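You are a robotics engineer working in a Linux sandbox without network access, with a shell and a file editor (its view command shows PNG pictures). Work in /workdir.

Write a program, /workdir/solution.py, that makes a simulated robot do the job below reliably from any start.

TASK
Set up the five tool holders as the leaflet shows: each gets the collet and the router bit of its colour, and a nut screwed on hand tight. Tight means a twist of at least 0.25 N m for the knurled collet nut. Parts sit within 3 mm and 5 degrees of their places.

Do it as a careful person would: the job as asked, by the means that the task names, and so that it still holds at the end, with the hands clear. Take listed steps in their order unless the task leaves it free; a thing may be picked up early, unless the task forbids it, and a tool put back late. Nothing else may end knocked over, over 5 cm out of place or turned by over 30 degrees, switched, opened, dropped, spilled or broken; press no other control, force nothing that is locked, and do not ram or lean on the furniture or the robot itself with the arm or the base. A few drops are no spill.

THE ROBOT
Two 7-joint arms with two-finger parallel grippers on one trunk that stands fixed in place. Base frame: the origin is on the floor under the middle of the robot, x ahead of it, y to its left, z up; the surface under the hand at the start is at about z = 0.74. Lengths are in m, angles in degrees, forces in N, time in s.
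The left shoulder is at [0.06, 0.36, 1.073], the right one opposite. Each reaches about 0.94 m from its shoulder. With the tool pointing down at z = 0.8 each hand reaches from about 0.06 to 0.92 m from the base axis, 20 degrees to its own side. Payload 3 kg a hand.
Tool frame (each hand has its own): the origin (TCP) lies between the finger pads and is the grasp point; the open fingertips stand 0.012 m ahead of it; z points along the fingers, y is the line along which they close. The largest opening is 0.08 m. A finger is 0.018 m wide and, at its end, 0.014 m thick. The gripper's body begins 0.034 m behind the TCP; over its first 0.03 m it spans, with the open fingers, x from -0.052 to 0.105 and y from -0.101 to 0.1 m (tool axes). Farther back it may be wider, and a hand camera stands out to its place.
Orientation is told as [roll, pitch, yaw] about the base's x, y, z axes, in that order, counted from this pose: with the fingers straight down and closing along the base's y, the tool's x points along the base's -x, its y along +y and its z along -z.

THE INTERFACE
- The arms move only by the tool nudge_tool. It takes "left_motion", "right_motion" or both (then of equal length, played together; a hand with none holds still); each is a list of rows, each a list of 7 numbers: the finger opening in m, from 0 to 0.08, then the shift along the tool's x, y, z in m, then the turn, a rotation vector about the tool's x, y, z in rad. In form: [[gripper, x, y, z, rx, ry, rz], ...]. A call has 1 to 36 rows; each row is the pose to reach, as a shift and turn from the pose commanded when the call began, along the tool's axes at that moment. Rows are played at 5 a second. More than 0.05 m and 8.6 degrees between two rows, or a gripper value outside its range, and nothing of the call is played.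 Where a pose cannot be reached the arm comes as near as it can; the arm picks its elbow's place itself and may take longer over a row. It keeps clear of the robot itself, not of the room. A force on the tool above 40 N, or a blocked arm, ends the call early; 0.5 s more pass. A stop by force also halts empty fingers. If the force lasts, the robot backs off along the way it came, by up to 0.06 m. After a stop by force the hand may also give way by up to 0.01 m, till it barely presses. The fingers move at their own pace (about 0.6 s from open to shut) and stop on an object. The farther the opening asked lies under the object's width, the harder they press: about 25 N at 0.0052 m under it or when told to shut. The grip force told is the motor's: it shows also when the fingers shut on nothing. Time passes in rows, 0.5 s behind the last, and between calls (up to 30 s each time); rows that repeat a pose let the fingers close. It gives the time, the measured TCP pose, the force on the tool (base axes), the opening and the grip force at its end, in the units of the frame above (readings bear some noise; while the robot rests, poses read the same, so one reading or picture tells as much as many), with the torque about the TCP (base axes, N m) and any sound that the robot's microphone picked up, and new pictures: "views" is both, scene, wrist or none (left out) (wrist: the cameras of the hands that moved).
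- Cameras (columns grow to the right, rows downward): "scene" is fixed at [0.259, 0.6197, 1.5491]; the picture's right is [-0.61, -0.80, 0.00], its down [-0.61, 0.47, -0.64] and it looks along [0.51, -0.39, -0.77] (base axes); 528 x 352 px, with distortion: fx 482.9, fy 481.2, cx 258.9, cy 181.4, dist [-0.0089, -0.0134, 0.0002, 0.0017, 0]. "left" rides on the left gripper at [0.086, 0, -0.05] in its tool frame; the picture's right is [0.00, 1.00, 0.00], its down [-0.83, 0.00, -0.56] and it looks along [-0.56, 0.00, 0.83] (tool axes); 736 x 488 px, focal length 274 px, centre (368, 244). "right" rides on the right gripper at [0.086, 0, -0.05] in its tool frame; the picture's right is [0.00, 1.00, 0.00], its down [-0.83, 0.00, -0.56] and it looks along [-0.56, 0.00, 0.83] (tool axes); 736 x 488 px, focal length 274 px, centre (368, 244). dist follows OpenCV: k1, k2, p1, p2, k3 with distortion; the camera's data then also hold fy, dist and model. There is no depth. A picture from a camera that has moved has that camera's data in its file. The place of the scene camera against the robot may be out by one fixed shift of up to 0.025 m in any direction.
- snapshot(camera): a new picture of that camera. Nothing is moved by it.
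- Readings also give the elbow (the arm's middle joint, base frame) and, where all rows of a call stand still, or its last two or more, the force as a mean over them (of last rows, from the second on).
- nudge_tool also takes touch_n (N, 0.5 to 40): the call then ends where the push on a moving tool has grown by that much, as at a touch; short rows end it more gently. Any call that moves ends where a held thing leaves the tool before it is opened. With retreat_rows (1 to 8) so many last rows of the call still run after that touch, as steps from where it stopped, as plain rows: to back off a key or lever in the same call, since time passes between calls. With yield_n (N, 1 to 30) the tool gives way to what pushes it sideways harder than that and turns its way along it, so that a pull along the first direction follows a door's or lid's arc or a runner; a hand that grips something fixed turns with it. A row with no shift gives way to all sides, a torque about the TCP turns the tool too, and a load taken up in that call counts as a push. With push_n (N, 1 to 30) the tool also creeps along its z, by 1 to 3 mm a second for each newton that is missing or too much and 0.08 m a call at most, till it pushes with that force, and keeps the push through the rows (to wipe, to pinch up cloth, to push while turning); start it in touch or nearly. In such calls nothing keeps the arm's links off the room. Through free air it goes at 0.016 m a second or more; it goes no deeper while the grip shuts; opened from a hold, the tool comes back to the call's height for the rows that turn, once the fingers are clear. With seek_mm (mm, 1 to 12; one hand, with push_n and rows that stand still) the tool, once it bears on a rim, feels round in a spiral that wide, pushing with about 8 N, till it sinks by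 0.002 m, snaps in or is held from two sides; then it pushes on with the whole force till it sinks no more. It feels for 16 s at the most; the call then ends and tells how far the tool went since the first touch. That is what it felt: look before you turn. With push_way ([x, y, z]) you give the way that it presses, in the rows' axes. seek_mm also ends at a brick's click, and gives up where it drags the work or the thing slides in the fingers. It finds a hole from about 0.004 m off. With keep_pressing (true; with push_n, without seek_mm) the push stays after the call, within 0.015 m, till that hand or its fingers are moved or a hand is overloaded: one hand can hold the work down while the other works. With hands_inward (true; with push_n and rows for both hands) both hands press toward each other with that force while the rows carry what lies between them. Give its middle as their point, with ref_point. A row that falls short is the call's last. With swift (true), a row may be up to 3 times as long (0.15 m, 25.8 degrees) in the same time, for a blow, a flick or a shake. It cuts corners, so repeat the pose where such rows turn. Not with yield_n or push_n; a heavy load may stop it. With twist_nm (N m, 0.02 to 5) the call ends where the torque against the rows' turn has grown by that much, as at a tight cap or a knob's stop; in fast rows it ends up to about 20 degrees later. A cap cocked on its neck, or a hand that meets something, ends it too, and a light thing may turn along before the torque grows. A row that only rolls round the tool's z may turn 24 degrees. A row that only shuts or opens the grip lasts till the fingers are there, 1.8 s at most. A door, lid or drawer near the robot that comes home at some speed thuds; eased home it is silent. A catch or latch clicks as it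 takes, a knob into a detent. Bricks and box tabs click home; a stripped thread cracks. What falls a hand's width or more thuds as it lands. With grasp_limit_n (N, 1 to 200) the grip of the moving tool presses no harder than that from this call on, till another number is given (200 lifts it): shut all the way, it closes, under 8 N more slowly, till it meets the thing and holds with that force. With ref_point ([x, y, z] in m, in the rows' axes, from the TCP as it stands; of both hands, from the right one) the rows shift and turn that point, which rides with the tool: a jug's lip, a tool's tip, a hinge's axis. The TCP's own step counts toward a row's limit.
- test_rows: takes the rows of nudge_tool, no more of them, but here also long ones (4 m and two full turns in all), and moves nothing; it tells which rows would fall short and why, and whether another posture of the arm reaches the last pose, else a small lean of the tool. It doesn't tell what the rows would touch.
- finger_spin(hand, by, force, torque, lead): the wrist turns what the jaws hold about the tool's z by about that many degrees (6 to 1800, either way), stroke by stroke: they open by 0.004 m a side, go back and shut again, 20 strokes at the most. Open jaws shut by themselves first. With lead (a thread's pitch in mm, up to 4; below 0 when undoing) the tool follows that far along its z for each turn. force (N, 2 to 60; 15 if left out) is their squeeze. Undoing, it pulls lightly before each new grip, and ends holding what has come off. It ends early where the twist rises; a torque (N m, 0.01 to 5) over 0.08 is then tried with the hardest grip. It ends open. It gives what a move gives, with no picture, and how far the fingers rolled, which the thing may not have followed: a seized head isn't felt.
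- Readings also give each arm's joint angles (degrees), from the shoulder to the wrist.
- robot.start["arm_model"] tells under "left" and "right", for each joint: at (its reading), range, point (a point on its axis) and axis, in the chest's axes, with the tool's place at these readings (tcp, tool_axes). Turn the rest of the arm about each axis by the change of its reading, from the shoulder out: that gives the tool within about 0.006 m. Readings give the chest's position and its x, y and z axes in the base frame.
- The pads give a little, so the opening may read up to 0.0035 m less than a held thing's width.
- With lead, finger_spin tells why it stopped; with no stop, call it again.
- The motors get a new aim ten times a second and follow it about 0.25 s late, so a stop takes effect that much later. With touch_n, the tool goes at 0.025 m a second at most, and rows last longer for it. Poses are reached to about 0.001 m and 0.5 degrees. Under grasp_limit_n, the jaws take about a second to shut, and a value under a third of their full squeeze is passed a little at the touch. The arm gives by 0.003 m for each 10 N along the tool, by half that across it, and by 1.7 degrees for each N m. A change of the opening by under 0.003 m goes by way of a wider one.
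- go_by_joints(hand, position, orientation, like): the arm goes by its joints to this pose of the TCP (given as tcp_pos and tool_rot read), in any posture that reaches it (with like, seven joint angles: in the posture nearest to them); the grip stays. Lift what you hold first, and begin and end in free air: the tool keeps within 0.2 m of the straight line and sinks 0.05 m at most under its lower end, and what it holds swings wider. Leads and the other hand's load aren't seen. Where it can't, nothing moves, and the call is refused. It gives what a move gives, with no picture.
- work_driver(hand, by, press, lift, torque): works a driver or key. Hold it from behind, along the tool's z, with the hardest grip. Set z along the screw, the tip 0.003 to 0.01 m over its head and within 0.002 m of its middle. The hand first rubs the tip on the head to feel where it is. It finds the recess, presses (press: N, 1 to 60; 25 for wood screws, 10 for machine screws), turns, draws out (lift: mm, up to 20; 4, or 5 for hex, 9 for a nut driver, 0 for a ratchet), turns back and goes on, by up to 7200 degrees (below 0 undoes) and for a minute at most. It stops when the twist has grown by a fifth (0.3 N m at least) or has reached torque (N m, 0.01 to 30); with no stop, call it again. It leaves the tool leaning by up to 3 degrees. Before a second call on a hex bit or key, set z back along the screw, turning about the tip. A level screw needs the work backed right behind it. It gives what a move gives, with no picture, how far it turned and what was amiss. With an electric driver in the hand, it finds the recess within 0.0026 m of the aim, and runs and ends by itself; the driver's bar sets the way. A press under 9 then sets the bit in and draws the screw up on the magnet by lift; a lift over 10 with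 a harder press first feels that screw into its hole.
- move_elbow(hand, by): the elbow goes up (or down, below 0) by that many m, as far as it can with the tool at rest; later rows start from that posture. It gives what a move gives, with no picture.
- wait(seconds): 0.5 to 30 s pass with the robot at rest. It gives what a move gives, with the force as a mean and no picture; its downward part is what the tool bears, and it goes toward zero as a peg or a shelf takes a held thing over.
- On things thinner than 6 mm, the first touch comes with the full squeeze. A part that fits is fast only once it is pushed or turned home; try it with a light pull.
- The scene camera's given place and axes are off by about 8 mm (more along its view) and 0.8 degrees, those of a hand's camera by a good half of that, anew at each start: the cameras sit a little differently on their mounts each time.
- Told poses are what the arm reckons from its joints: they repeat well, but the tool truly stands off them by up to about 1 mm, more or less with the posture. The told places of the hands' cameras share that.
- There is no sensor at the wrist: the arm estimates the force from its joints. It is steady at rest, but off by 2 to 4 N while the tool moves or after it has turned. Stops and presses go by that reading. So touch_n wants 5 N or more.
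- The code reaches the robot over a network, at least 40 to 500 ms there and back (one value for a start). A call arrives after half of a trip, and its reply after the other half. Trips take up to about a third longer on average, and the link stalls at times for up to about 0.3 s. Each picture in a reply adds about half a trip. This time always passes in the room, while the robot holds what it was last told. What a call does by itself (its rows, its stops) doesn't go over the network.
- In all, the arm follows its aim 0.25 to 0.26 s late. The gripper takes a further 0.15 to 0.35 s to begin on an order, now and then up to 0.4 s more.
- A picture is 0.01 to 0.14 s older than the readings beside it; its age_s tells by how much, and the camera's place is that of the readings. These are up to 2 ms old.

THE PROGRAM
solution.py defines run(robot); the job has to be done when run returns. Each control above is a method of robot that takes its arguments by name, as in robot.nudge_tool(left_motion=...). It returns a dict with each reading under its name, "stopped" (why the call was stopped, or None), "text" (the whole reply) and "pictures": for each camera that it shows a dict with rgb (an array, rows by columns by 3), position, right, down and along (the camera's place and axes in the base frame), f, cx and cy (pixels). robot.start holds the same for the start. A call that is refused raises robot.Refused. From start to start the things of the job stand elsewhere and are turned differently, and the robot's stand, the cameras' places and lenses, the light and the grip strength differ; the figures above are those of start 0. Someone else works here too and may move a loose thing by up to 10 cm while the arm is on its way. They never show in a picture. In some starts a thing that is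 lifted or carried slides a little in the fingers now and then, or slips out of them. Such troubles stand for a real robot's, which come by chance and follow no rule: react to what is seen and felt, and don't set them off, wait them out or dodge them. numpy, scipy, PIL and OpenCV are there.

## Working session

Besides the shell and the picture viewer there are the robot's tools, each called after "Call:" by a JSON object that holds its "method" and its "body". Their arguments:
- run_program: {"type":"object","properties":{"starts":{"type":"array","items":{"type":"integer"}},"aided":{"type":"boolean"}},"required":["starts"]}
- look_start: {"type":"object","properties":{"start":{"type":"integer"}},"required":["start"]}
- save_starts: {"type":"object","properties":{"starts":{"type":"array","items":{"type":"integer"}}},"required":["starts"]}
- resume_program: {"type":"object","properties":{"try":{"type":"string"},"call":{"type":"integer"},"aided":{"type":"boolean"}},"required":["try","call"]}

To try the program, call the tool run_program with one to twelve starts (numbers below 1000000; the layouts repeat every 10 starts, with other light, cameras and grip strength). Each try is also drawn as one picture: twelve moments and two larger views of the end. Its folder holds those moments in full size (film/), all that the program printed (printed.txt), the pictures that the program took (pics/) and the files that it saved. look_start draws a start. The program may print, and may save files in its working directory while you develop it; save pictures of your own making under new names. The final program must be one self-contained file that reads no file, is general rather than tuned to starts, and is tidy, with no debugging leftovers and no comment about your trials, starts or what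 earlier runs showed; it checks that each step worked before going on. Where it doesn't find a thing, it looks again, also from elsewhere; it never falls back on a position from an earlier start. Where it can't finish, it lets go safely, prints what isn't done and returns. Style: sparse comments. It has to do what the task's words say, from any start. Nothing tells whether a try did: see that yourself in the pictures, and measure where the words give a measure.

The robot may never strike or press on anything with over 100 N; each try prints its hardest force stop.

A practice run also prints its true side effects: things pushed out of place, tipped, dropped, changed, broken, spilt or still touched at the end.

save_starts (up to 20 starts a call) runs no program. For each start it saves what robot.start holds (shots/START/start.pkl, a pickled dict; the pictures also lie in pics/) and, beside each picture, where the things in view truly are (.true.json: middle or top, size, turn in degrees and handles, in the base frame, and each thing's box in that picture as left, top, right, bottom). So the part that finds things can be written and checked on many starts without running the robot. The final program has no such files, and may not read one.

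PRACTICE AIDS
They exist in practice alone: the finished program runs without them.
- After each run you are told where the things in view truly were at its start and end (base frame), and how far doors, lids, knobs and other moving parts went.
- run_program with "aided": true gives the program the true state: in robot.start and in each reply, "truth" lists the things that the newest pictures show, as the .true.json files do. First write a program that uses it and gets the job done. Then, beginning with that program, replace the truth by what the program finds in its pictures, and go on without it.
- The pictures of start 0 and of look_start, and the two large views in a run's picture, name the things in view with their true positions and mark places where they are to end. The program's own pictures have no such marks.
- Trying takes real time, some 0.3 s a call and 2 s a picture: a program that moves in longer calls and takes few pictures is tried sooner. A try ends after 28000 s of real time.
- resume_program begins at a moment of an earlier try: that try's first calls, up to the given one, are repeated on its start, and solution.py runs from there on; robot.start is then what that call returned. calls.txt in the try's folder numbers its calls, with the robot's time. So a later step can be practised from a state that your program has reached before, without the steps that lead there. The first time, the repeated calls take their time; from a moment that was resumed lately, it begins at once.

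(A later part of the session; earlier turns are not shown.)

Call:
{"method": "run_program", "body": {"starts": [40,41,42,43,44,45,46,47,48,49]}}

```text
start 40: the program ran to its end; ended at 1860 s after 726 calls; force stops 1, the hardest at 40 N; side effects: none; picture: runs/037_start40/film.png
truly, at the start (base frame, m): collet middle [0.837, 0.173, 0.76], turned 154.0 degrees; spiral router bit middle [0.691, -0.12, 0.793], turned 177.0 degrees; collet middle [0.563, 0.397, 0.76], turned -98.0 degrees; ball nose router bit middle [0.735, -0.122, 0.793], turned -133.0 degrees; collet middle [0.813, 0.301, 0.76], turned 144.0 degrees; pointed router bit middle [0.604, -0.115, 0.793], turned -83.0 degrees; collet middle [0.833, 0.533, 0.76], turned 162.0 degrees; dovetail router bit middle [0.647, -0.118, 0.793], turned -33.0 degrees; collet middle [0.605, 0.236, 0.76], turned -162.0 degrees; straight router bit middle [0.779, -0.125, 0.793], turned 17.0 degrees; knurled collet nut middle [0.678, 0.555, 0.753], turned -57.0 degrees; knurled collet nut middle [0.846, 0.056, 0.753], turned -2.0 degrees; knurled collet nut middle [0.724, -0.261, 0.753], turned 109.0 degrees; knurled collet nut middle [0.656, 0.136, 0.753], turned -163.0 degrees; knurled collet nut middle [0.86, -0.139, 0.753], turned -81.0 degrees; router bit block middle [0.691, -0.12, 0.757], turned -93.0 degrees
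truly, at the end (base frame, m): collet middle [0.72, 0.324, 0.832], turned -52.0 degrees; spiral router bit middle [0.719, 0.324, 0.857], turned -140.0 degrees; collet middle [0.72, 0.242, 0.832], turned -114.0 degrees; ball nose router bit middle [0.72, 0.242, 0.857], turned -108.0 degrees; collet middle [0.719, 0.16, 0.832], turned -88.0 degrees; pointed router bit middle [0.719, 0.16, 0.857], turned -59.0 degrees; collet middle [0.72, 0.078, 0.832], turned 120.0 degrees; dovetail router bit middle [0.72, 0.079, 0.857], turned -17.0 degrees; straight router bit middle [0.72, -0.004, 0.857], turned 27.0 degrees; knurled collet nut middle [0.72, 0.324, 0.843], turned 47.0 degrees; knurled collet nut middle [0.72, 0.078, 0.843], turned -34.0 degrees; knurled collet nut middle [0.72, -0.004, 0.843], turned -79.0 degrees; knurled collet nut middle [0.72, 0.242, 0.843], turned -74.0 degrees; knurled collet nut middle [0.72, 0.16, 0.843], turned 100.0 degrees; short purlin middle [0.66, -0.51, 0.75], turned 0.0 degrees; collet block middle [0.7, 0.455, 0.75], turned -90.0 degrees

start 41: the program ran to its end; ended at 2276 s after 975 calls; force stops 0; side effects: none; picture: runs/037_start41/film.png
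truly, at the start (base frame, m): collet middle [0.778, 0.254, 0.76], turned 149.0 degrees; spiral router bit middle [0.664, -0.159, 0.793], turned 164.0 degrees; collet middle [0.568, 0.21, 0.76], turned -56.0 degrees; ball nose router bit middle [0.706, -0.171, 0.793], turned -146.0 degrees; collet middle [0.791, 0.062, 0.76], turned 11.0 degrees; pointed router bit middle [0.58, -0.134, 0.793], turned -96.0 degrees; collet middle [0.612, 0.468, 0.76], turned 127.0 degrees; dovetail router bit middle [0.622, -0.146, 0.793], turned -46.0 degrees; collet middle [0.72, 0.364, 0.762], turned -9.0 degrees; straight router bit middle [0.749, -0.183, 0.793], turned 4.0 degrees; knurled collet nut middle [0.814, 0.485, 0.753], turned -101.0 degrees; knurled collet nut middle [0.617, -0.041, 0.753], turned 73.0 degrees; knurled collet nut middle [0.787, -0.301, 0.753], turned 125.0 degrees; knurled collet nut middle [0.867, -0.041, 0.753], turned 91.0 degrees; knurled collet nut middle [0.867, 0.16, 0.753], turned 178.0 degrees; router bit block middle [0.664, -0.159, 0.757], turned -106.0 degrees
truly, at the end (base frame, m): collet middle [0.72, 0.274, 0.832], turned 134.0 degrees; spiral router bit middle [0.721, 0.274, 0.857], turned -106.0 degrees; collet middle [0.721, 0.192, 0.832], turned -59.0 degrees; ball nose router bit middle [0.721, 0.191, 0.857], turned 159.0 degrees; collet middle [0.72, 0.111, 0.832], turned -4.0 degrees; pointed router bit middle [0.72, 0.111, 0.857], turned -70.0 degrees; dovetail router bit middle [0.721, 0.028, 0.857], turned -32.0 degrees; straight router bit middle [0.721, -0.055, 0.857], turned 13.0 degrees; knurled collet nut middle [0.72, 0.192, 0.843], turned 16.0 degrees; knurled collet nut middle [0.72, 0.028, 0.843], turned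 -136.0 degrees; knurled collet nut middle [0.72, -0.054, 0.843], turned -52.0 degrees; knurled collet nut middle [0.72, 0.274, 0.843], turned -136.0 degrees; knurled collet nut middle [0.72, 0.11, 0.843], turned 41.0 degrees; collet block middle [0.7, 0.406, 0.75], turned -90.0 degrees; short purlin middle [0.66, -0.56, 0.75], turned 0.0 degrees; router bit block middle [0.664, -0.159, 0.757], turned -106.0 degrees

start 42: the program ran to its end; ended at 1602 s after 717 calls; force stops 1, the hardest at 40 N; side effects: none; picture: runs/037_start42/film.png
truly, at the start (base frame, m): collet middle [0.8, 0.229, 0.76], turned -46.0 degrees; spiral router bit middle [0.728, -0.201, 0.793], turned -171.0 degrees; collet middle [0.577, 0.519, 0.76], turned 22.0 degrees; ball nose router bit middle [0.772, -0.194, 0.793], turned -121.0 degrees; collet middle [0.574, 0.243, 0.76], turned -121.0 degrees; pointed router bit middle [0.641, -0.215, 0.793], turned -71.0 degrees; collet middle [0.839, 0.326, 0.76], turned -91.0 degrees; dovetail router bit middle [0.685, -0.208, 0.793], turned -21.0 degrees; collet middle [0.641, 0.247, 0.76], turned -118.0 degrees; straight router bit middle [0.815, -0.187, 0.793], turned 29.0 degrees; knurled collet nut middle [0.567, 0.336, 0.753], turned -178.0 degrees; knurled collet nut middle [0.624, 0.167, 0.753], turned 112.0 degrees; knurled collet nut middle [0.745, -0.381, 0.753], turned 118.0 degrees; knurled collet nut middle [0.612, -0.009, 0.753], turned -95.0 degrees; knurled collet nut middle [0.537, 0.009, 0.753], turned 19.0 degrees; router bit block middle [0.728, -0.201, 0.757], turned -81.0 degrees
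truly, at the end (base frame, m): collet middle [0.72, 0.274, 0.832], turned 114.0 degrees; spiral router bit middle [0.721, 0.274, 0.857], turned -167.0 degrees; collet middle [0.72, 0.193, 0.832], turned -7.0 degrees; ball nose router bit middle [0.72, 0.193, 0.857], turned -92.0 degrees; collet middle [0.72, 0.111, 0.832], turned -126.0 degrees; pointed router bit middle [0.72, 0.111, 0.857], turned -51.0 degrees; collet middle [0.719, 0.028, 0.832], turned -118.0 degrees; dovetail router bit middle [0.72, 0.028, 0.857], turned -7.0 degrees; collet middle [0.72, -0.054, 0.832], turned -135.0 degrees; straight router bit middle [0.72, -0.053, 0.857], turned 39.0 degrees; knurled collet nut middle [0.72, 0.274, 0.843], turned -49.0 degrees; knurled collet nut middle [0.72, 0.192, 0.843], turned -97.0 degrees; knurled collet nut middle [0.72, -0.054, 0.843], turned -54.0 degrees; knurled collet nut middle [0.72, 0.028, 0.843], turned 67.0 degrees; knurled collet nut middle [0.72, 0.11, 0.843], turned -175.0 degrees; collet block middle [0.7, 0.405, 0.75], turned -90.0 degrees

start 43: the program ran to its end; ended at 1647 s after 729 calls; force stops 1, the hardest at 40 N; side effects: none; picture: runs/037_start43/film.png
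truly, at the start (base frame, m): collet middle [0.686, 0.202, 0.76], turned 149.0 degrees; spiral router bit middle [0.711, -0.166, 0.793], turned 163.0 degrees; collet middle [0.901, 0.358, 0.76], turned 173.0 degrees; ball nose router bit middle [0.753, -0.178, 0.793], turned -147.0 degrees; collet middle [0.678, 0.531, 0.76], turned -123.0 degrees; pointed router bit middle [0.627, -0.14, 0.793], turned -97.0 degrees; collet middle [0.65, 0.292, 0.76], turned -93.0 degrees; dovetail router bit middle [0.669, -0.153, 0.793], turned -47.0 degrees; collet middle [0.658, 0.094, 0.76], turned -125.0 degrees; straight router bit middle [0.795, -0.191, 0.793], turned 3.0 degrees; knurled collet nut middle [0.787, 0.603, 0.753], turned -46.0 degrees; knurled collet nut middle [0.887, 0.291, 0.753], turned -89.0 degrees; knurled collet nut middle [0.622, 0.02, 0.753], turned 134.0 degrees; knurled collet nut middle [0.625, 0.375, 0.753], turned -81.0 degrees; knurled collet nut middle [0.875, 0.142, 0.753], turned -145.0 degrees; router bit block middle [0.711, -0.166, 0.757], turned -107.0 degrees
truly, at the end (base frame, m): collet middle [0.77, 0.324, 0.832], turned 158.0 degrees; spiral router bit middle [0.77, 0.325, 0.857], turned -162.0 degrees; collet middle [0.771, 0.242, 0.832], turned -174.0 degrees; ball nose router bit middle [0.771, 0.241, 0.857], turned -117.0 degrees; collet middle [0.769, 0.159, 0.832], turned -152.0 degrees; pointed router bit middle [0.769, 0.159, 0.857], turned -72.0 degrees; collet middle [0.77, 0.078, 0.832], turned -108.0 degrees; dovetail router bit middle [0.77, 0.078, 0.857], turned -28.0 degrees; straight router bit middle [0.77, -0.005, 0.857], turned 14.0 degrees; knurled collet nut middle [0.77, 0.324, 0.843], turned 57.0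 degrees; knurled collet nut middle [0.77, 0.078, 0.843], turned -144.0 degrees; knurled collet nut middle [0.77, -0.004, 0.843], turned -88.0 degrees; knurled collet nut middle [0.77, 0.242, 0.843], turned 39.0 degrees; knurled collet nut middle [0.77, 0.16, 0.843], turned 158.0 degrees; short purlin middle [0.71, -0.51, 0.75], turned 0.0 degrees; collet block middle [0.75, 0.455, 0.75], turned -90.0 degrees

start 44: the program ran to its end; ended at 1423 s after 639 calls; force stops 0; side effects: none; picture: runs/037_start44/film.png
truly, at the start (base frame, m): collet middle [0.843, 0.24, 0.76], turned 19.0 degrees; spiral router bit middle [0.682, 0.008, 0.793], turned 179.0 degrees; collet middle [0.811, 0.685, 0.76], turned -25.0 degrees; ball nose router bit middle [0.726, 0.007, 0.793], turned -131.0 degrees; collet middle [0.883, 0.539, 0.76], turned -53.0 degrees; pointed router bit middle [0.594, 0.009, 0.793], turned -81.0 degrees; collet middle [0.847, 0.3, 0.76], turned 31.0 degrees; dovetail router bit middle [0.638, 0.009, 0.793], turned -31.0 degrees; collet middle [0.815, 0.409, 0.76], turned -116.0 degrees; straight router bit middle [0.77, 0.006, 0.793], turned 19.0 degrees; knurled collet nut middle [0.594, 0.317, 0.753], turned -95.0 degrees; knurled collet nut middle [0.711, 0.733, 0.753], turned 56.0 degrees; knurled collet nut middle [0.622, -0.108, 0.753], turned -66.0 degrees; knurled collet nut middle [0.572, 0.521, 0.753], turned 76.0 degrees; knurled collet nut middle [0.625, 0.116, 0.753], turned 120.0 degrees; short purlin middle [0.66, -0.36, 0.75], turned 0.0 degrees
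truly, at the end (base frame, m): collet middle [0.719, 0.474, 0.832], turned 0.0 degrees; spiral router bit middle [0.719, 0.474, 0.857], turned -141.0 degrees; collet middle [0.72, 0.392, 0.832], turned -40.0 degrees; ball nose router bit middle [0.72, 0.392, 0.857], turned -97.0 degrees; collet middle [0.72, 0.309, 0.832], turned -69.0 degrees; pointed router bit middle [0.719, 0.309, 0.857], turned -51.0 degrees; dovetail router bit middle [0.719, 0.228, 0.857], turned -11.0 degrees; straight router bit middle [0.72, 0.146, 0.857], turned 24.0 degrees; knurled collet nut middle [0.72, 0.31, 0.843], turned 35.0 degrees; knurled collet nut middle [0.72, 0.474, 0.843], turned -164.0 degrees; knurled collet nut middle [0.72, 0.146, 0.843], turned 98.0 degrees; knurled collet nut middle [0.72, 0.392, 0.843], turned -117.0 degrees; knurled collet nut middle [0.72, 0.228, 0.843], turned -88.0 degrees; short purlin middle [0.66, -0.36, 0.75], turned 0.0 degrees; short purlin middle [0.66, -0.415, 0.75], turned 0.0 degrees; collet block middle [0.7, 0.605, 0.75], turned -90.0 degrees

start 45: the program ran to its end; ended at 1785 s after 781 calls; force stops 0; side effects: none; picture: runs/037_start45/film.png
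truly, at the start (base frame, m): collet middle [0.615, 0.224, 0.76], turned 14.0 degrees; spiral router bit middle [0.703, -0.078, 0.793], turned -180.0 degrees; collet middle [0.788, 0.203, 0.76], turned -42.0 degrees; ball nose router bit middle [0.747, -0.077, 0.793], turned -130.0 degrees; collet middle [0.892, 0.168, 0.76], turned 153.0 degrees; pointed router bit middle [0.615, -0.078, 0.793], turned -80.0 degrees; collet middle [0.819, 0.284, 0.76], turned 96.0 degrees; dovetail router bit middle [0.659, -0.078, 0.793], turned -30.0 degrees; collet middle [0.691, 0.615, 0.76], turned 70.0 degrees; straight router bit middle [0.791, -0.077, 0.793], turned 20.0 degrees; knurled collet nut middle [0.889, 0.335, 0.753], turned -27.0 degrees; knurled collet nut middle [0.824, 0.084, 0.753], turned 158.0 degrees; knurled collet nut middle [0.611, -0.223, 0.753], turned 172.0 degrees; knurled collet nut middle [0.759, -0.172, 0.753], turned -103.0 degrees; knurled collet nut middle [0.582, 0.121, 0.753], turned -58.0 degrees; router bit block middle [0.703, -0.078, 0.757], turned -90.0 degrees
truly, at the end (base frame, m): collet middle [0.72, 0.374, 0.832], turned 29.0 degrees; spiral router bit middle [0.72, 0.374, 0.857], turned -145.0 degrees; collet middle [0.72, 0.292, 0.832], turned 138.0 degrees; ball nose router bit middle [0.72, 0.292, 0.857], turned -100.0 degrees; collet middle [0.72, 0.21, 0.832], turned -167.0 degrees; pointed router bit middle [0.72, 0.211, 0.857], turned -55.0 degrees; dovetail router bit middle [0.719, 0.127, 0.857], turned -14.0 degrees; straight router bit middle [0.719, 0.046, 0.857], turned 32.0 degrees; knurled collet nut middle [0.72, 0.374, 0.843], turned -151.0 degrees; knurled collet nut middle [0.72, 0.128, 0.843], turned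 96.0 degrees; knurled collet nut middle [0.72, 0.21, 0.843], turned -22.0 degrees; knurled collet nut middle [0.72, 0.046, 0.843], turned 63.0 degrees; knurled collet nut middle [0.72, 0.292, 0.843], turned 95.0 degrees; short purlin middle [0.66, -0.46, 0.75], turned 0.0 degrees; short purlin middle [0.66, -0.515, 0.75], turned 0.0 degrees; collet block middle [0.7, 0.505, 0.75], turned -90.0 degrees

start 46: the program ran to its end; ended at 1715 s after 767 calls; force stops 0; side effects: none; picture: runs/037_start46/film.png
truly, at the start (base frame, m): collet middle [0.654, 0.093, 0.76], turned 32.0 degrees; spiral router bit middle [0.802, -0.319, 0.793], turned -175.0 degrees; collet middle [0.585, -0.016, 0.76], turned 17.0 degrees; ball nose router bit middle [0.846, -0.315, 0.793], turned -125.0 degrees; collet middle [0.623, 0.233, 0.76], turned -130.0 degrees; pointed router bit middle [0.715, -0.327, 0.793], turned -75.0 degrees; collet middle [0.819, 0.227, 0.76], turned 39.0 degrees; dovetail router bit middle [0.758, -0.323, 0.793], turned -25.0 degrees; collet middle [0.861, 0.051, 0.76], turned 95.0 degrees; straight router bit middle [0.89, -0.311, 0.793], turned 25.0 degrees; knurled collet nut middle [0.579, 0.132, 0.753], turned -135.0 degrees; knurled collet nut middle [0.594, -0.101, 0.753], turned 59.0 degrees; knurled collet nut middle [0.825, -0.201, 0.753], turned -16.0 degrees; knurled collet nut middle [0.855, -0.035, 0.753], turned 52.0 degrees; knurled collet nut middle [0.637, -0.334, 0.753], turned 153.0 degrees; collet block middle [0.7, 0.305, 0.75], turned -90.0 degrees
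truly, at the end (base frame, m): collet middle [0.72, 0.174, 0.832], turned 12.0 degrees; spiral router bit middle [0.721, 0.174, 0.857], turned -139.0 degrees; collet middle [0.721, 0.092, 0.832], turned 30.0 degrees; ball nose router bit middle [0.721, 0.092, 0.857], turned -98.0 degrees; collet middle [0.721, 0.01, 0.832], turned -146.0 degrees; pointed router bit middle [0.721, 0.011, 0.857], turned -48.0 degrees; collet middle [0.72, -0.072, 0.832], turned 15.0 degrees; dovetail router bit middle [0.72, -0.072, 0.857], turned -5.0 degrees; straight router bit middle [0.72, -0.155, 0.857], turned 60.0 degrees; knurled collet nut middle [0.72, 0.174, 0.843], turned 21.0 degrees; knurled collet nut middle [0.72, 0.01, 0.843], turned -139.0 degrees; knurled collet nut middle [0.72, -0.072, 0.843], turned 163.0 degrees; knurled collet nut middle [0.72, 0.092, 0.843], turned 157.0 degrees; knurled collet nut middle [0.72, -0.154, 0.843], turned -9.0 degrees; collet block middle [0.7, 0.305, 0.75], turned -90.0 degrees

start 47: the program ran to its end; ended at 2267 s after 885 calls; force stops 1, the hardest at 40 N; side effects: none; picture: runs/037_start47/film.png
truly, at the start (base frame, m): collet middle [0.798, -0.078, 0.76], turned 2.0 degrees; spiral router bit middle [0.653, -0.363, 0.793], turned 176.0 degrees; collet middle [0.832, 0.13, 0.76], turned -29.0 degrees; ball nose router bit middle [0.697, -0.366, 0.793], turned -134.0 degrees; collet middle [0.915, 0.175, 0.76], turned 39.0 degrees; pointed router bit middle [0.565, -0.356, 0.793], turned -84.0 degrees; collet middle [0.568, 0.132, 0.76], turned 21.0 degrees; dovetail router bit middle [0.609, -0.359, 0.793], turned -34.0 degrees; collet middle [0.593, 0.006, 0.76], turned 161.0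 degrees; straight router bit middle [0.741, -0.37, 0.793], turned 16.0 degrees; knurled collet nut middle [0.63, 0.083, 0.753], turned 90.0 degrees; knurled collet nut middle [0.708, 0.329, 0.753], turned -102.0 degrees; knurled collet nut middle [0.86, -0.27, 0.753], turned 98.0 degrees; knurled collet nut middle [0.827, -0.152, 0.753], turned -12.0 degrees; knurled collet nut middle [0.674, -0.488, 0.753], turned -49.0 degrees; collet block middle [0.7, 0.205, 0.75], turned -90.0 degrees
truly, at the end (base frame, m): collet middle [0.72, 0.073, 0.832], turned -157.0 degrees; spiral router bit middle [0.72, 0.074, 0.857], turned -150.0 degrees; collet middle [0.72, -0.008, 0.832], turned -46.0 degrees; ball nose router bit middle [0.72, -0.008, 0.857], turned -124.0 degrees; collet middle [0.72, -0.09, 0.832], turned 69.0 degrees; pointed router bit middle [0.721, -0.09, 0.857], turned -64.0 degrees; collet middle [0.72, -0.172, 0.832], turned -5.0 degrees; dovetail router bit middle [0.72, -0.172, 0.857], turned -20.0 degrees; straight router bit middle [0.72, -0.255, 0.857], turned 40.0 degrees; knurled collet nut middle [0.72, -0.008, 0.843], turned -116.0 degrees; knurled collet nut middle [0.72, 0.074, 0.843], turned 36.0 degrees; knurled collet nut middle [0.72, -0.172, 0.843], turned -115.0 degrees; knurled collet nut middle [0.72, -0.09, 0.843], turned 22.0 degrees; knurled collet nut middle [0.72, -0.254, 0.843], turned 146.0 degrees; router bit block middle [0.653, -0.363, 0.757], turned -94.0 degrees; collet block middle [0.7, 0.205, 0.75], turned -90.0 degrees

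start 48: the program ran to its end; ended at 1924 s after 845 calls; force stops 0; side effects: none; picture: runs/037_start48/film.png
truly, at the start (base frame, m): collet middle [0.914, 0.217, 0.76], turned 158.0 degrees; spiral router bit middle [0.732, -0.295, 0.793], turned 177.0 degrees; collet middle [0.848, 0.208, 0.76], turned 10.0 degrees; ball nose router bit middle [0.776, -0.297, 0.793], turned -133.0 degrees; collet middle [0.59, -0.018, 0.76], turned -116.0 degrees; pointed router bit middle [0.644, -0.29, 0.793], turned -83.0 degrees; collet middle [0.655, 0.374, 0.76], turned 18.0 degrees; dovetail router bit middle [0.688, -0.292, 0.793], turned -33.0 degrees; collet middle [0.56, 0.056, 0.76], turned -56.0 degrees; straight router bit middle [0.82, -0.299, 0.793], turned 17.0 degrees; knurled collet nut middle [0.869, 0.129, 0.753], turned 57.0 degrees; knurled collet nut middle [0.857, 0.014, 0.753], turned 63.0 degrees; knurled collet nut middle [0.817, -0.133, 0.753], turned -22.0 degrees; knurled collet nut middle [0.652, -0.198, 0.753], turned -27.0 degrees; knurled collet nut middle [0.67, -0.441, 0.753], turned 25.0 degrees; collet block middle [0.7, 0.305, 0.75], turned -90.0 degrees
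truly, at the end (base frame, m): collet middle [0.72, 0.174, 0.832], turned 153.0 degrees; spiral router bit middle [0.72, 0.174, 0.857], turned -148.0 degrees; collet middle [0.72, 0.092, 0.832], turned 0.0 degrees; ball nose router bit middle [0.72, 0.092, 0.857], turned -103.0 degrees; collet middle [0.72, 0.01, 0.832], turned -111.0 degrees; pointed router bit middle [0.719, 0.01, 0.857], turned -59.0 degrees; collet middle [0.72, -0.072, 0.832], turned -20.0 degrees; dovetail router bit middle [0.719, -0.072, 0.857], turned -12.0 degrees; straight router bit middle [0.721, -0.154, 0.857], turned 27.0 degrees; knurled collet nut middle [0.72, 0.092, 0.843], turned -97.0 degrees; knurled collet nut middle [0.72, 0.174, 0.843], turned 38.0 degrees; knurled collet nut middle [0.72, 0.01, 0.843], turned -4.0 degrees; knurled collet nut middle [0.72, -0.154, 0.843], turned 161.0 degrees; knurled collet nut middle [0.72, -0.072, 0.843], turned -138.0 degrees; collet block middle [0.7, 0.305, 0.75], turned -90.0 degrees; router bit block middle [0.732, -0.295, 0.757], turned -93.0 degrees

start 49: the program ran to its end; ended at 1977 s after 896 calls; force stops 0; side effects: none; picture: runs/037_start49/film.png
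truly, at the start (base frame, m): collet middle [0.701, 0.607, 0.76], turned -49.0 degrees; spiral router bit middle [0.704, -0.118, 0.793], turned 176.0 degrees; collet middle [0.818, 0.221, 0.76], turned 123.0 degrees; ball nose router bit middle [0.748, -0.121, 0.793], turned -134.0 degrees; collet middle [0.59, 0.272, 0.76], turned 24.0 degrees; pointed router bit middle [0.616, -0.111, 0.793], turned -84.0 degrees; collet middle [0.877, 0.45, 0.76], turned 80.0 degrees; dovetail router bit middle [0.66, -0.115, 0.793], turned -34.0 degrees; collet middle [0.885, 0.368, 0.76], turned -79.0 degrees; straight router bit middle [0.792, -0.124, 0.793], turned 16.0 degrees; knurled collet nut middle [0.612, 0.154, 0.753], turned -138.0 degrees; knurled collet nut middle [0.847, 0.139, 0.753], turned -31.0 degrees; knurled collet nut middle [0.599, 0.06, 0.753], turned 177.0 degrees; knurled collet nut middle [0.649, -0.208, 0.753], turned 152.0 degrees; knurled collet nut middle [0.868, 0.034, 0.753], turned -164.0 degrees; router bit block middle [0.704, -0.118, 0.757], turned -94.0 degrees
truly, at the end (base frame, m): collet middle [0.721, 0.373, 0.832], turned -68.0 degrees; spiral router bit middle [0.721, 0.373, 0.857], turned -150.0 degrees; collet middle [0.721, 0.291, 0.832], turned -82.0 degrees; ball nose router bit middle [0.72, 0.291, 0.857], turned -111.0 degrees; collet middle [0.72, 0.21, 0.832], turned 20.0 degrees; pointed router bit middle [0.721, 0.21, 0.857], turned -60.0 degrees; collet middle [0.72, 0.128, 0.832], turned 55.0 degrees; dovetail router bit middle [0.719, 0.128, 0.857], turned -13.0 degrees; straight router bit middle [0.72, 0.046, 0.857], turned 26.0 degrees; knurled collet nut middle [0.72, 0.21, 0.843], turned 5.0 degrees; knurled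 collet nut middle [0.72, 0.374, 0.843], turned -31.0 degrees; knurled collet nut middle [0.72, 0.128, 0.843], turned -27.0 degrees; knurled collet nut middle [0.72, 0.046, 0.843], turned -44.0 degrees; knurled collet nut middle [0.72, 0.292, 0.843], turned 169.0 degrees; short purlin middle [0.66, -0.46, 0.75], turned 0.0 degrees; short purlin middle [0.66, -0.515, 0.75], turned 0.0 degrees
```

```bash
cd /workdir && cmp solution.py final_037.py && echo same; ls runs | tail -15; for d in runs/037_start4*; do echo == $d; wc -l $d/calls.txt; cat $d/printed.txt | tail -20; done
```

```text
same
036_start35
036_start36
036_start37
036_start38
036_start39
037_start40
037_start41
037_start42
037_start43
037_start44
037_start45
037_start46
037_start47
037_start48
037_start49
== runs/037_start40
726 runs/037_start40/calls.txt
== runs/037_start41
975 runs/037_start41/calls.txt
== runs/037_start42
717 runs/037_start42/calls.txt
== runs/037_start43
729 runs/037_start43/calls.txt
== runs/037_start44
639 runs/037_start44/calls.txt
== runs/037_start45
781 runs/037_start45/calls.txt
== runs/037_start46
767 runs/037_start46/calls.txt
== runs/037_start47
885 runs/037_start47/calls.txt
== runs/037_start48
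845 runs/037_start48/calls.txt
== runs/037_start49
896 runs/037_start49/calls.txt
```

```bash
cd /workdir && ls runs/037_start40; head -30 runs/037_start40/calls.txt; for d in runs/037_start4*; do echo == $d; grep -i -n -E "left the tool|40 N|force|slip|thud" $d/calls.txt | cut -c1-220 | head -20; done
```

```text
calls.txt
film
film.png
pics
printed.txt
solution.py
1 1.1 s nudge_tool
2 3.3 s nudge_tool
3 4.5 s nudge_tool
4 6.7 s nudge_tool
5 11.2 s nudge_tool
6 12.5 s go_by_joints
7 14.7 s nudge_tool
8 15.8 s nudge_tool
9 18.7 s nudge_tool
10 19.8 s nudge_tool
11 22.7 s nudge_tool
12 23.8 s nudge_tool
13 27.6 s nudge_tool
14 28.7 s nudge_tool
15 32.8 s nudge_tool
16 33.9 s nudge_tool
17 38.5 s nudge_tool
18 39.6 s nudge_tool
19 43.6 s nudge_tool
20 45.5 s nudge_tool
21 49.8 s nudge_tool
22 50.9 s nudge_tool
23 53.1 s nudge_tool
24 54.3 s nudge_tool
25 55.5 s nudge_tool
26 59.3 s nudge_tool
27 60.4 s nudge_tool
28 61.5 s nudge_tool
29 67.0 s nudge_tool
30 70.5 s nudge_tool
== runs/037_start40
== runs/037_start41
== runs/037_start42
== runs/037_start43
== runs/037_start44
== runs/037_start45
== runs/037_start46
== runs/037_start47
== runs/037_start48
== runs/037_start49
```

```bash
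cd /workdir && for d in runs/037_start4*; do echo == $d; cut -d' ' -f4- $d/calls.txt | sort | uniq -c | sort -rn | head -8; tail -1 $d/calls.txt; ls $d/pics | wc -l; done; ls runs/037_start40/pics | head -20; ls runs/037_start40/film
```

```text
== runs/037_start40
    669 nudge_tool
     34 test_rows
     23 go_by_joints
726 1859.3 s go_by_joints
152
== runs/037_start41
    897 nudge_tool
     42 test_rows
     36 go_by_joints
975 2276.4 s go_by_joints
304
== runs/037_start42
    665 nudge_tool
     30 test_rows
     22 go_by_joints
717 1602.4 s go_by_joints
138
== runs/037_start43
    673 nudge_tool
     34 test_rows
     22 go_by_joints
729 1646.5 s go_by_joints
130
== runs/037_start44
    591 nudge_tool
     30 test_rows
     18 go_by_joints
639 1423.0 s go_by_joints
106
== runs/037_start45
    721 nudge_tool
     36 test_rows
     24 go_by_joints
781 1784.6 s go_by_joints
164
== runs/037_start46
    709 nudge_tool
     34 test_rows
     24 go_by_joints
767 1714.8 s go_by_joints
176
== runs/037_start47
    819 nudge_tool
     36 test_rows
     30 go_by_joints
885 2267.1 s go_by_joints
256
== runs/037_start48
    780 nudge_tool
     38 test_rows
     27 go_by_joints
845 1923.7 s go_by_joints
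214
== runs/037_start49
    831 nudge_tool
     36 test_rows
     29 go_by_joints
896 1977.3 s go_by_joints
236
000_left.json
000_left.png
000_right.json
000_right.png
000_scene.json
000_scene.png
010_left.json
010_left.png
013_left.json
013_left.png
015_left.json
015_left.png
018_left.json
018_left.png
021_left.json
021_left.png
024_left.json
024_left.png
027_left.json
027_left.png
00_0s.png
01_50s.png
02_87s.png
03_177s.png
04_280s.png
05_456s.png
06_635s.png
07_879s.png
08_1086s.png
09_1338s.png
10_1563s.png
11_1860s.png
```

```bash
cd /workdir && cat build.sh; ls; sed -n 1,420p solution.py
```

```text
#!/bin/sh
# usage: build.sh [extra files appended after the tracing tail]; build.sh final
cd /workdir
if [ "$1" = final ]; then cat src/[a-z]_*.py > solution.py; else cat src/[a-z]_*.py tail.py "$@" > solution.py; fi
python -m py_compile solution.py && wc -l solution.py
__pycache__
base.py
build.sh
cal.pkl
cal0.py
cal004.pkl
cal016.pkl
dev.py
e1.py
e10.py
e11.py
e12.py
e2.py
e3.py
e4.py
e5.py
e6.py
e7.py
e8.py
e9.py
ed.py
elbow.py
exp_arm.py
f.sh
final_037.py
geo.py
ik.py
inject.py
joints.pkl
lg.sh
mc3_0.pkl
mc3_1.pkl
mc3_a.txt
mc3_b.txt
mc_bits.pkl
mc_make.py
mc_make3.py
mc_run.py
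mc_run2.py
mc_run3.py
mont.py
none.txt
noscrew.py
nutlog.py
o0.txt
o1
o1.txt
o2
pics
prof
runs
scene.pkl
shots
sim.py
solution.py
src
src_031
src_035
src_036
src_036a
src_037
src_old1
start0
sv
t1.py
t10.py
t11.py
t12.py
t13.py
t14.py
t15.py
t16.py
t17.py
t18.py
t19.py
t2.py
t20.py
t21.py
t22.py
t23.py
t24.py
t25.py
t26.py
t27.py
t28.py
t29.py
t3.py
t30.py
t31.py
t32.py
t33.py
t34.py
t35.py
t36.py
t37.py
t38.py
t39.py
t4.py
t40.py
t41.py
t42.py
t43.py
t44.py
t45.py
t5.py
t6.py
t7.py
t8.py
t9.py
tab.py
tail.py
tlog.py
tr.sh
v
w
x1.py
x2.py
"""Sets up five tool holders: a collet, then a router bit, then a nut for each."""
from collections import namedtuple
from contextlib import contextmanager, suppress
from copy import copy
from functools import cached_property, lru_cache
from itertools import combinations, islice, product, takewhile

import cv2
import numpy as np
from scipy import ndimage
from scipy.optimize import least_squares, linear_sum_assignment, minimize
from scipy.sparse import csr_matrix
from scipy.sparse.csgraph import dijkstra
from scipy.spatial import KDTree
from scipy.spatial.transform import Rotation

TABLE = 0.74
X, Y, UP = np.eye(3)
Pose = namedtuple('Pose', 'p R')


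class Trouble(Exception):
    """A step did not work out."""


# Geometry

def unit(v):
    return v / ((v @ v) ** 0.5 + 1e-12)


def cross(a, b):
    return np.array([a[1] * b[2] - a[2] * b[1], a[2] * b[0] - a[0] * b[2], a[0] * b[1] - a[1] * b[0]])


def turn(vector):
    return cv2.Rodrigues(np.array(vector, float))[0]


def about(axis, degrees):
    return turn(np.radians(degrees) * axis)


def angle(a, b):
    return np.degrees(np.arccos(np.clip(a @ b, -1, 1)))


def swing(a, b):
    """Rotation vector of the shortest turn from direction a to direction b."""
    return unit(cross(a, b)) * np.radians(angle(a, b))


def basis(axis):
    """Frame with z along the axis and a level y."""
    y = unit(cross(axis, X if abs(axis[2]) > 0.999 else UP))
    return np.array([cross(y, axis), y, axis]).T


def hand_frame(yaw=0.0, lean=(0, 0, 0)):
    return turn(lean) @ about(UP, yaw) @ np.diag([-1.0, 1.0, -1.0])


def shifted(pose, by):
    return Pose(pose.p + by, pose.R)


def cheapest_way(costs, start, goal):
    """Indices of the cells on the cheapest way through a grid of costs."""
    cells, flat = np.argwhere(np.ones(costs.shape)), costs.ravel()
    i, j = KDTree(cells).query_pairs(1.8, output_type='ndarray').T
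    graph = csr_matrix((np.linalg.norm(cells[i] - cells[j], axis=1) * (flat[i] + flat[j]), (i, j)), 2 * flat.shape)
    onward = dijkstra(graph, False, np.ravel_multi_index(goal, costs.shape), return_predecessors=True)[1]
    way = [np.ravel_multi_index(start, costs.shape)]
    while onward[way[-1]] >= 0:
        way.append(onward[way[-1]])
    return cells[way]


class Box:
    kind, holder = 'box', None

    def __init__(self, centre, half, R=np.eye(3), colour=None):
        self.centre, self.half, self.R = np.array(centre, float), np.array(half, float), R
        self.size, self.colour = np.linalg.norm(half), colour

    def distance(self, points):
        q = abs(self.R.T @ (points - self.centre).T) - self.half[:, None]
        return np.sqrt((np.maximum(q, 0) ** 2).sum(0)) + np.minimum(q.max(0), 0)

    def surface(self, spacing=1.0):
        counts = (2 * self.half / spacing).astype(int) + 2
        grid = np.array(list(product(*(np.linspace(-1, 1, n) for n in counts))))
        return self.centre + (grid[abs(grid).max(1) == 1] * self.half) @ self.R.T


def hand_boxes(opening):
    """The fingers, then the body, the camera and the flange, in the tool frame."""
    y = opening / 2
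    spans = [[(-.009, .009), (s * y, s * (y + thick)), z] for s in (1, -1)
             for thick, z in ((.014, (-.004, .012)), (.02, (-.018, -.004)), (.026, (-.034, -.018)))]
    spans += [[(-.018, .018), (-.101, .101), (-.05, -.034)], [(-.026, .026), (-.102, .102), (-.07, -.05)],
              [(-.032, .032), (-.104, .104), (-.105, -.07)], [(-.052, -.028), (-.016, .016), (-.082, -.042)],
              [(.078, .108), (-.016, .016), (-.08, -.046)], [(.03, .09), (-.014, .014), (-.102, -.072)],
              [(-.03, .03), (-.088, .088), (-.145, -.105)], [(-.044, .044), (-.04, .04), (-.165, -.105)]]
    return [Box(np.mean(s, 1), np.ptp(s, axis=1) / 2) for s in spans]


# The parts, as stacks of convex sections: (finish, [(height, radius), ...]) in mm

HUES = {'red': 3, 'yellow': 46, 'blue': 220, 'green': 122, 'orange': 22}
SHANKS = {'red': 4, 'yellow': 5, 'blue': 6, 'green': 7, 'orange': 8}
CUTTERS = {'red': [(10, 6), (45, 6)], 'yellow': [(11, 7), (39, 7), (43, 5), (45, 2)],
           'blue': [(14, 9.3), (27, 9.3), (45, 1)], 'green': [(11, 6.7), (45, 10)],
           'orange': [(11, 10), (45, 10)]}
RESTS = {'collet': (0, 82, 180), 'bit': (0, 88), 'nut': (0, 90, 180)}
SEATS = {'collet': TABLE + 0.092, 'bit': TABLE + 0.117, 'nut': TABLE + 0.108}
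PITCH, BAND, RIM = 0.082, TABLE + 0.071, TABLE + 0.099
SPINS = np.array([about(UP, a) for a in np.arange(0, 360, 5)])
CIRCLE = SPINS[::3] @ X


def sections_of(kind, colour):
    if kind == 'nut':
        return [('black', [(-13, 24.8), (3, 24.8), (8, 23.6), (13, 21)])]
    if kind == 'collet':
        return [('steel', [(-20, 11), (7, 15)]), (colour, [(7, 15.5), (17, 15.5), (20, 13)])]
    if kind == 'holder':
        return [('black', [(-25, 26), (-10, 26)]), (colour, [(-9, 20), (9, 20)]), ('steel', [(9, 20), (28, 20)])]
    cutter = CUTTERS[colour]
    return [('steel', [(-45, SHANKS[colour]), (cutter[0][0], SHANKS[colour])]), (colour, cutter)]


class Part:
    """A solid of revolution; its axis points to the end that belongs on top."""

    def __init__(self, kind, colour, centre, axis=UP):
        self.kind, self.colour, self.centre, self.axis = kind, colour, np.array(centre, float), axis
        self.sections = [(finish, np.array(rings) / 1000) for finish, rings in sections_of(kind, colour)]
        self.profile = np.vstack([rings for _, rings in self.sections])
        self.bottom, self.top = self.profile[[0, -1], 0]
        self.radius = self.profile[:, 1].max()
        self.size = np.linalg.norm(self.profile, axis=1).max()
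        self.head = dict(self.sections)[colour][[0, -1], 0].mean()
        self.shape = np.vstack([r * CIRCLE + h * UP for h, r in self.profile])
        bore = SHANKS.get(colour, 0) + 1
        self.bores = np.array({'nut': (20, 11.6), 'collet': (bore, bore)}.get(kind, (0, 0))) / 1000
        self.holder = self if kind == 'holder' else None

    def __str__(self):
        return f'{self.colour} {self.kind}'

    def at(self, height):
        return self.centre + height * self.axis

    def posed(self, centre, axis):
        twin = copy(self)
        twin.centre, twin.axis = centre, axis
        return twin

    def points(self):
        return self.centre + self.shape @ basis(self.axis).T

    def cloud(self):
        rings, n = self.points(), len(CIRCLE)
        return np.linspace(rings[:-n], rings[n:], 6).reshape(-1, 3)

    def lowest(self):
        return self.points()[:, 2].min()

    def tilt(self):
        return angle(self.axis, UP)

    def is_like(self, other):
        return np.linalg.norm(self.centre - other.centre) < 0.005 and angle(self.axis, other.axis) < 10

    def resting(self, tilt):
        """The part as it would rest at that tilt: on the table, or a bit upright in its block."""
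        axis = about(unit(np.cross(UP, self.axis + 1e-6 * X)), tilt) @ UP
        twin = self.posed(self.at(self.head) - self.head * axis, axis)
        floor = TABLE + 0.008 * (self.kind == 'bit' and tilt == 0)
        return twin.posed(twin.centre + (floor - twin.lowest()) * UP, axis)

    def distance(self, points):
        d = points - self.centre
        h = d @ self.axis
        side = np.sqrt(np.maximum((d * d) @ np.ones(3) - h * h, 0)) - np.interp(h, *self.profile.T)
        end = np.maximum(h - self.top, self.bottom - h)
        return np.hypot(np.maximum(side, 0), np.maximum(end, 0)) + np.minimum(np.maximum(side, end), 0)


def seat_of(kind, holder):
    seat = Part(kind, 'black' if kind == 'nut' else holder.colour, np.r_[holder.centre[:2], SEATS[kind]])
    seat.holder = holder
    return seat


def distance_to(solids, points, far=0.03):
    """Distance of each point to the nearest solid, capped at far."""
    flat = points.reshape(-1, 3)
    x, y = flat[:, 0].copy(), flat[:, 1].copy()
    nearest = np.full(len(flat), far)
    for solid in solids:
        reach = solid.size + far
        near = np.flatnonzero((abs(x - solid.centre[0]) < reach) & (abs(y - solid.centre[1]) < reach))
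        if len(near):
            nearest[near] = np.minimum(nearest[near], solid.distance(flat[near]))
    return nearest.reshape(points.shape[:-1])

# Pictures

FINISHES = [*HUES, 'black', 'wood', 'paper', 'mat']
CAMERA = np.array([0.0862, 0, -0.0503])
PAD_EDGES = [([.0088, .043, .0098], [.0088, .048, .0098]), ([.0088, .0493, .007], [.0088, .0493, -.003])]


def ramp(value, zero, one):
    return np.clip((value - zero) / (one - zero), 0, 1)


def sample(image, pixels, border=0, mode=cv2.INTER_LINEAR):
    return cv2.remap(image, np.clip(pixels, -9, 9999).astype(np.float32), None, mode, borderValue=border)


def likeness(rgb, finish, shade=1.0):
    """How much each pixel looks like a finish, for colours scaled to the mat's brightness."""
    hue, sat, value = cv2.split(cv2.cvtColor(rgb, cv2.COLOR_RGB2HSV))
    green = (rgb[..., 1] - (rgb[..., 0] + rgb[..., 2]) / 2) / (value + 0.05)
    off = abs((hue - HUES.get(finish, 35) + 180) % 360 - 180)
    vivid = sat * np.maximum(1, value / (1 if finish == 'green' else 1.5))  # glare pales a colour but leaves its chroma
    if finish == 'green':
        return ramp(off, 40, 25) * ramp(vivid, .27, .43) * ramp(value, .25, .45)
    if finish == 'blue':
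        return ramp(off, 40, 20) * ramp(vivid, .3, .52) * ramp(value, .2, .4)
    if finish == 'red':
        return ramp(abs((hue + 185) % 360 - 180), 21, 16) * ramp(vivid, .3, .55) * ramp(value, .2, .4)
    if finish in HUES:
        floor = .38 + .14 * ramp(abs(hue - 35), 9, 5) - .14 * ramp(abs(hue - 35), 6, 10) * ramp(value, 1.6, 2.4)
        return ramp(off, 14, 9) * ramp(sat, floor, floor + .2) * ramp(value, .25, .5)
    if finish == 'wood':
        return ramp(off, 12, 8) * ramp(sat, .18, .28) * ramp(sat, .72, .6)
    if finish == 'mat':
        return ramp(green, .04, .1) * ramp(sat, .45, .33) * ramp(value, .3, .45)
    grey = ramp(green, .1, .04) * ramp(sat, .38, .24)
    if finish == 'black':
        return np.maximum(ramp(value / shade, .58, .34) * ramp(sat * value, .25, .15), grey * ramp(value, 1.2, .85))
    if finish == 'paper':
        return grey * ramp(value, 1.0, 1.4)
    return grey * ramp(value, .3, .6)


class View:
    """A hand camera's picture with the pose it was taken from."""

    def __init__(self, picture, pose, opening):
        self.picture, self.pose, self.opening = picture, pose, opening
        self.rgb, self.f = picture['rgb'], picture['f']
        self.middle = np.array([picture['cx'], picture['cy']]) - 0.5
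        self.white = np.ones(3)
        self.place(np.zeros(6))

    def place(self, mount):
        axes = np.column_stack([self.picture[k] for k in ('right', 'down', 'along')])
        self.origin = self.pose.p + self.pose.R @ (CAMERA + mount[:3])
        self.axes = axes @ turn(mount[3:])

    def project(self, points):
        q = (points - self.origin) @ self.axes
        return q[..., :2] / np.maximum(q[..., 2:], 1e-3) * self.f + self.middle

    def project_tool(self, points):
        return self.project(self.pose.p + points @ self.pose.R.T)

    def rays(self, pixels):
        return np.c_[(pixels - self.middle) / self.f, np.ones(len(pixels))] @ self.axes.T

    def unhidden(self, margin=5):
        """Mask of the pixels that the hand itself does not cover."""
        mask = np.ones(self.rgb.shape[:2], np.uint8)
        for box in hand_boxes(self.opening)[:7]:
            corners = np.clip(self.project_tool(box.surface()), -3000, 3000)
            cv2.fillConvexPoly(mask, cv2.convexHull(corners.astype(np.int32)), 0)
        return cv2.erode(mask, np.ones((2 * margin + 1,) * 2))

    @cached_property
    def mask(self):
        return self.unhidden()

    def sees(self, points):
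        return sample(self.mask, self.project(points).reshape(1, -1, 2))[0] > 0

    @cached_property
    def scale(self):
        """Factors that take out the colour cast and bring the mat to a brightness of 1."""
        small = (self.rgb[::6, ::6] / self.white / 85).astype(np.float32)
        mat = small[likeness(small, 'mat') > 0.5, 1]
        return (1 / (self.white * 85 * (np.median(mat) if len(mat) > 200 else 1))).astype(np.float32)

    def colours(self, pixels):
        return sample(self.rgb, pixels) * self.scale

    @cached_property
    def labels(self):
        """Per pixel: 0 if hidden, 1 if nothing known, else 2 + the index of its finish."""
        rgb = cv2.GaussianBlur(self.rgb * self.scale, (0, 0), 0.6)
        labels = np.ones_like(self.mask)
        for i, finish in reversed(list(enumerate(FINISHES))):
            labels[likeness(rgb, finish) > 0.5] = 2 + i
        return labels * self.mask


def matched_features(views):
    sift = cv2.SIFT_create(2500, contrastThreshold=0.012, enable_precise_upscale=True)
    found = []
    for view in views:
        keys, codes = sift.detectAndCompute(cv2.cvtColor(view.rgb, cv2.COLOR_RGB2GRAY), view.unhidden(35))
        if len(keys) > 10:
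            found.append((view, np.array([k.pt for k in keys]), np.sqrt(codes / (codes.sum(1)[:, None] + 1))))
    for (a, at_a, codes_a), (b, at_b, codes_b) in combinations(found, 2):
        pairs = [(m.queryIdx, m.trainIdx) for m, n in cv2.BFMatcher().knnMatch(codes_a, codes_b, k=2)
                 if m.distance < 0.75 * n.distance]
        if len(pairs) >= 8:
            i, j = np.transpose(pairs)
            close = abs(epipolar_error(a, b, at_a[i], at_b[j])) < 15
            yield a, b, at_a[i][close], at_b[j][close]


def epipolar_error(a, b, pixels_a, pixels_b):
    rays_a, rays_b, baseline = a.rays(pixels_a), b.rays(pixels_b), b.origin - a.origin
    plane_a, plane_b = np.cross(baseline, rays_b), np.cross(baseline, rays_a)
    slope = np.c_[plane_a @ a.axes[:, :2], plane_b @ b.axes[:, :2]]
    return a.f * (rays_a * plane_a).sum(1) / np.linalg.norm(slope, axis=1)


def pad_marks(views):
    """Edges of the black finger pads, as (point on the tool, normal in the picture, offset along it)."""
    brightest = np.log(np.sort([v.rgb.max(2) for v in views], 0)[-4:].mean(0) + 5).astype(np.float32)
    steps = np.arange(-14, 14, 0.1)
    for side, (a, b) in product((1, -1), PAD_EDGES):
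        edge = np.linspace(a, b, 15) * [1, side, 1]
        line = views[0].project_tool(edge)
        normal = unit((line[-1] - line[0])[::-1] * [1, -1])
        normal *= -np.sign(normal[1])
        profile = sample(brightest, line[:, None] + steps[:, None] * normal).mean(0)
        rise = np.gradient(cv2.GaussianBlur(profile[None], (0, 0), 8)[0])
        yield edge[7], normal, line[7] @ normal + steps[rise.argmax()]


def calibrate(views):
    """The camera's true seat on the hand, from matches between views and from the pads; and its white."""
    pairs, marks = list(matched_features(views)), []
    spread = np.repeat([0.004, 0.008], 3)

    def errors(mount):
        for view in views:
            view.place(mount)
        pads = [np.mean([v.project_tool(p) for v in views], 0) @ n - offset for p, n, offset in marks]
        return np.concatenate([*(epipolar_error(*p) for p in pairs), np.repeat(pads, 12), 0.3 * mount / spread])

    mount = np.zeros(6)
    for _ in range(2):
        for width in (4, 1.5, 0.5):
            mount = least_squares(errors, mount, loss='cauchy', f_scale=width, x_scale=spread).x
        errors(mount)
        marks = list(pad_marks(views))
    finger = np.array(list(product([.0105], [-.055, -.053, .053, .055], [-.018, -.016, -.014])))
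    white = np.mean([sample(v.rgb, v.project_tool(finger)[None])[0] for v in views], (0, 1))
    return mount, white / white.mean()



# Fitting a part's pose

class Patch:
    """What one view shows around a point, redrawn as by a camera aimed at that point."""

    def __init__(self, view, point, part, solids, pixel):
        self.origin, self.axes = view.origin, basis(unit(point - view.origin))
        away = np.linalg.norm(point - view.origin)
        self.half = int((part.size + abs(part.head) + 0.014) / pixel)
        self.f, self.pixel, self.weight = away / pixel, pixel, 1 / away
        n = 2 * self.half + 1

        def rays(count):
            u, v = np.meshgrid(*[(np.arange(count) + 0.5) * n / count - 0.5 - self.half] * 2)
            return np.dstack([u / self.f, v / self.f, np.ones_like(u)]) @ self.axes.T

        pixels = view.project(self.origin + rays(n))
        along = self.origin + rays(32)[..., None, :] * (away - np.arange(-0.028, min(0.15, away), 0.006))[:, None]
        alike = [s for s in solids if s.colour == part.colour and (s.kind != 'holder' or point[2] < RIM - 0.005)]
        gaps = np.minimum(distance_to(solids, along[:, :, 6:], 0.008).min(-1),
                          distance_to(alike, along[:, :, :6], 0.008).min(-1))
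        self.open = (cv2.resize(gaps, (n, n)) > 0.0015) & (sample(view.mask, pixels) > 0)
        rgb = view.colours(pixels)
        shade = min(1.0, float(np.median(np.r_[rgb[likeness(rgb, 'mat') > 0, 1], np.ones(n)])))
        self.own = likeness(rgb, part.colour, shade) * self.open
        steel = cv2.morphologyEx(likeness(rgb, 'steel'), cv2.MORPH_TOPHAT, np.ones((int(0.028 / pixel),) * 2))
        self.gains = [(2 * self.own - 1 if finish == part.colour else 0.35 * steel - 0.1 - 0.3 * self.own)
                      * self.open for finish, _ in part.sections]
        smooth = cv2.GaussianBlur(np.log(rgb + 0.15), (0, 0), 1.0)
        dx, dy = (cv2.Sobel(smooth, -1, *order, scale=1 / 8) for order in ((1, 0), (0, 1)))
        strength = (dx * dx + dy * dy).mean(-1) + 0.04 ** 2
        self.edges = np.dstack([(dy * dy - dx * dx).mean(-1), -2 * (dx * dy).mean(-1)])
        self.edges *= (self.open * 2.5 / strength ** 0.8)[..., None].astype(np.float32)

    def project(self, points):
        q = (points - self.origin) @ self.axes
        return q[..., :2] / q[..., 2:] * self.f + self.half

    def draw(self, part, points):
        """Masks of the part's sections as this view would see them."""
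        drawing = np.zeros(self.own.shape, np.uint8)
        pixels = np.rint(self.project(points) * 16).astype(np.int32)
        ends = np.cumsum([0] + [len(CIRCLE) * len(rings) for _, rings in part.sections])
        order = range(len(part.sections))
        for i in order if (self.origin - part.at(part.head)) @ part.axis > 0 else reversed(order):
            cv2.fillConvexPoly(drawing, cv2.convexHull(pixels[ends[i]:ends[i + 1]]), i + 1, shift=4)
        return [(drawing == i + 1).view(np.uint8) for i in order]

    def lines(self, part, points):
        """Pieces of the part's outline and of the bore in its visible end, as pairs of pixels."""
```

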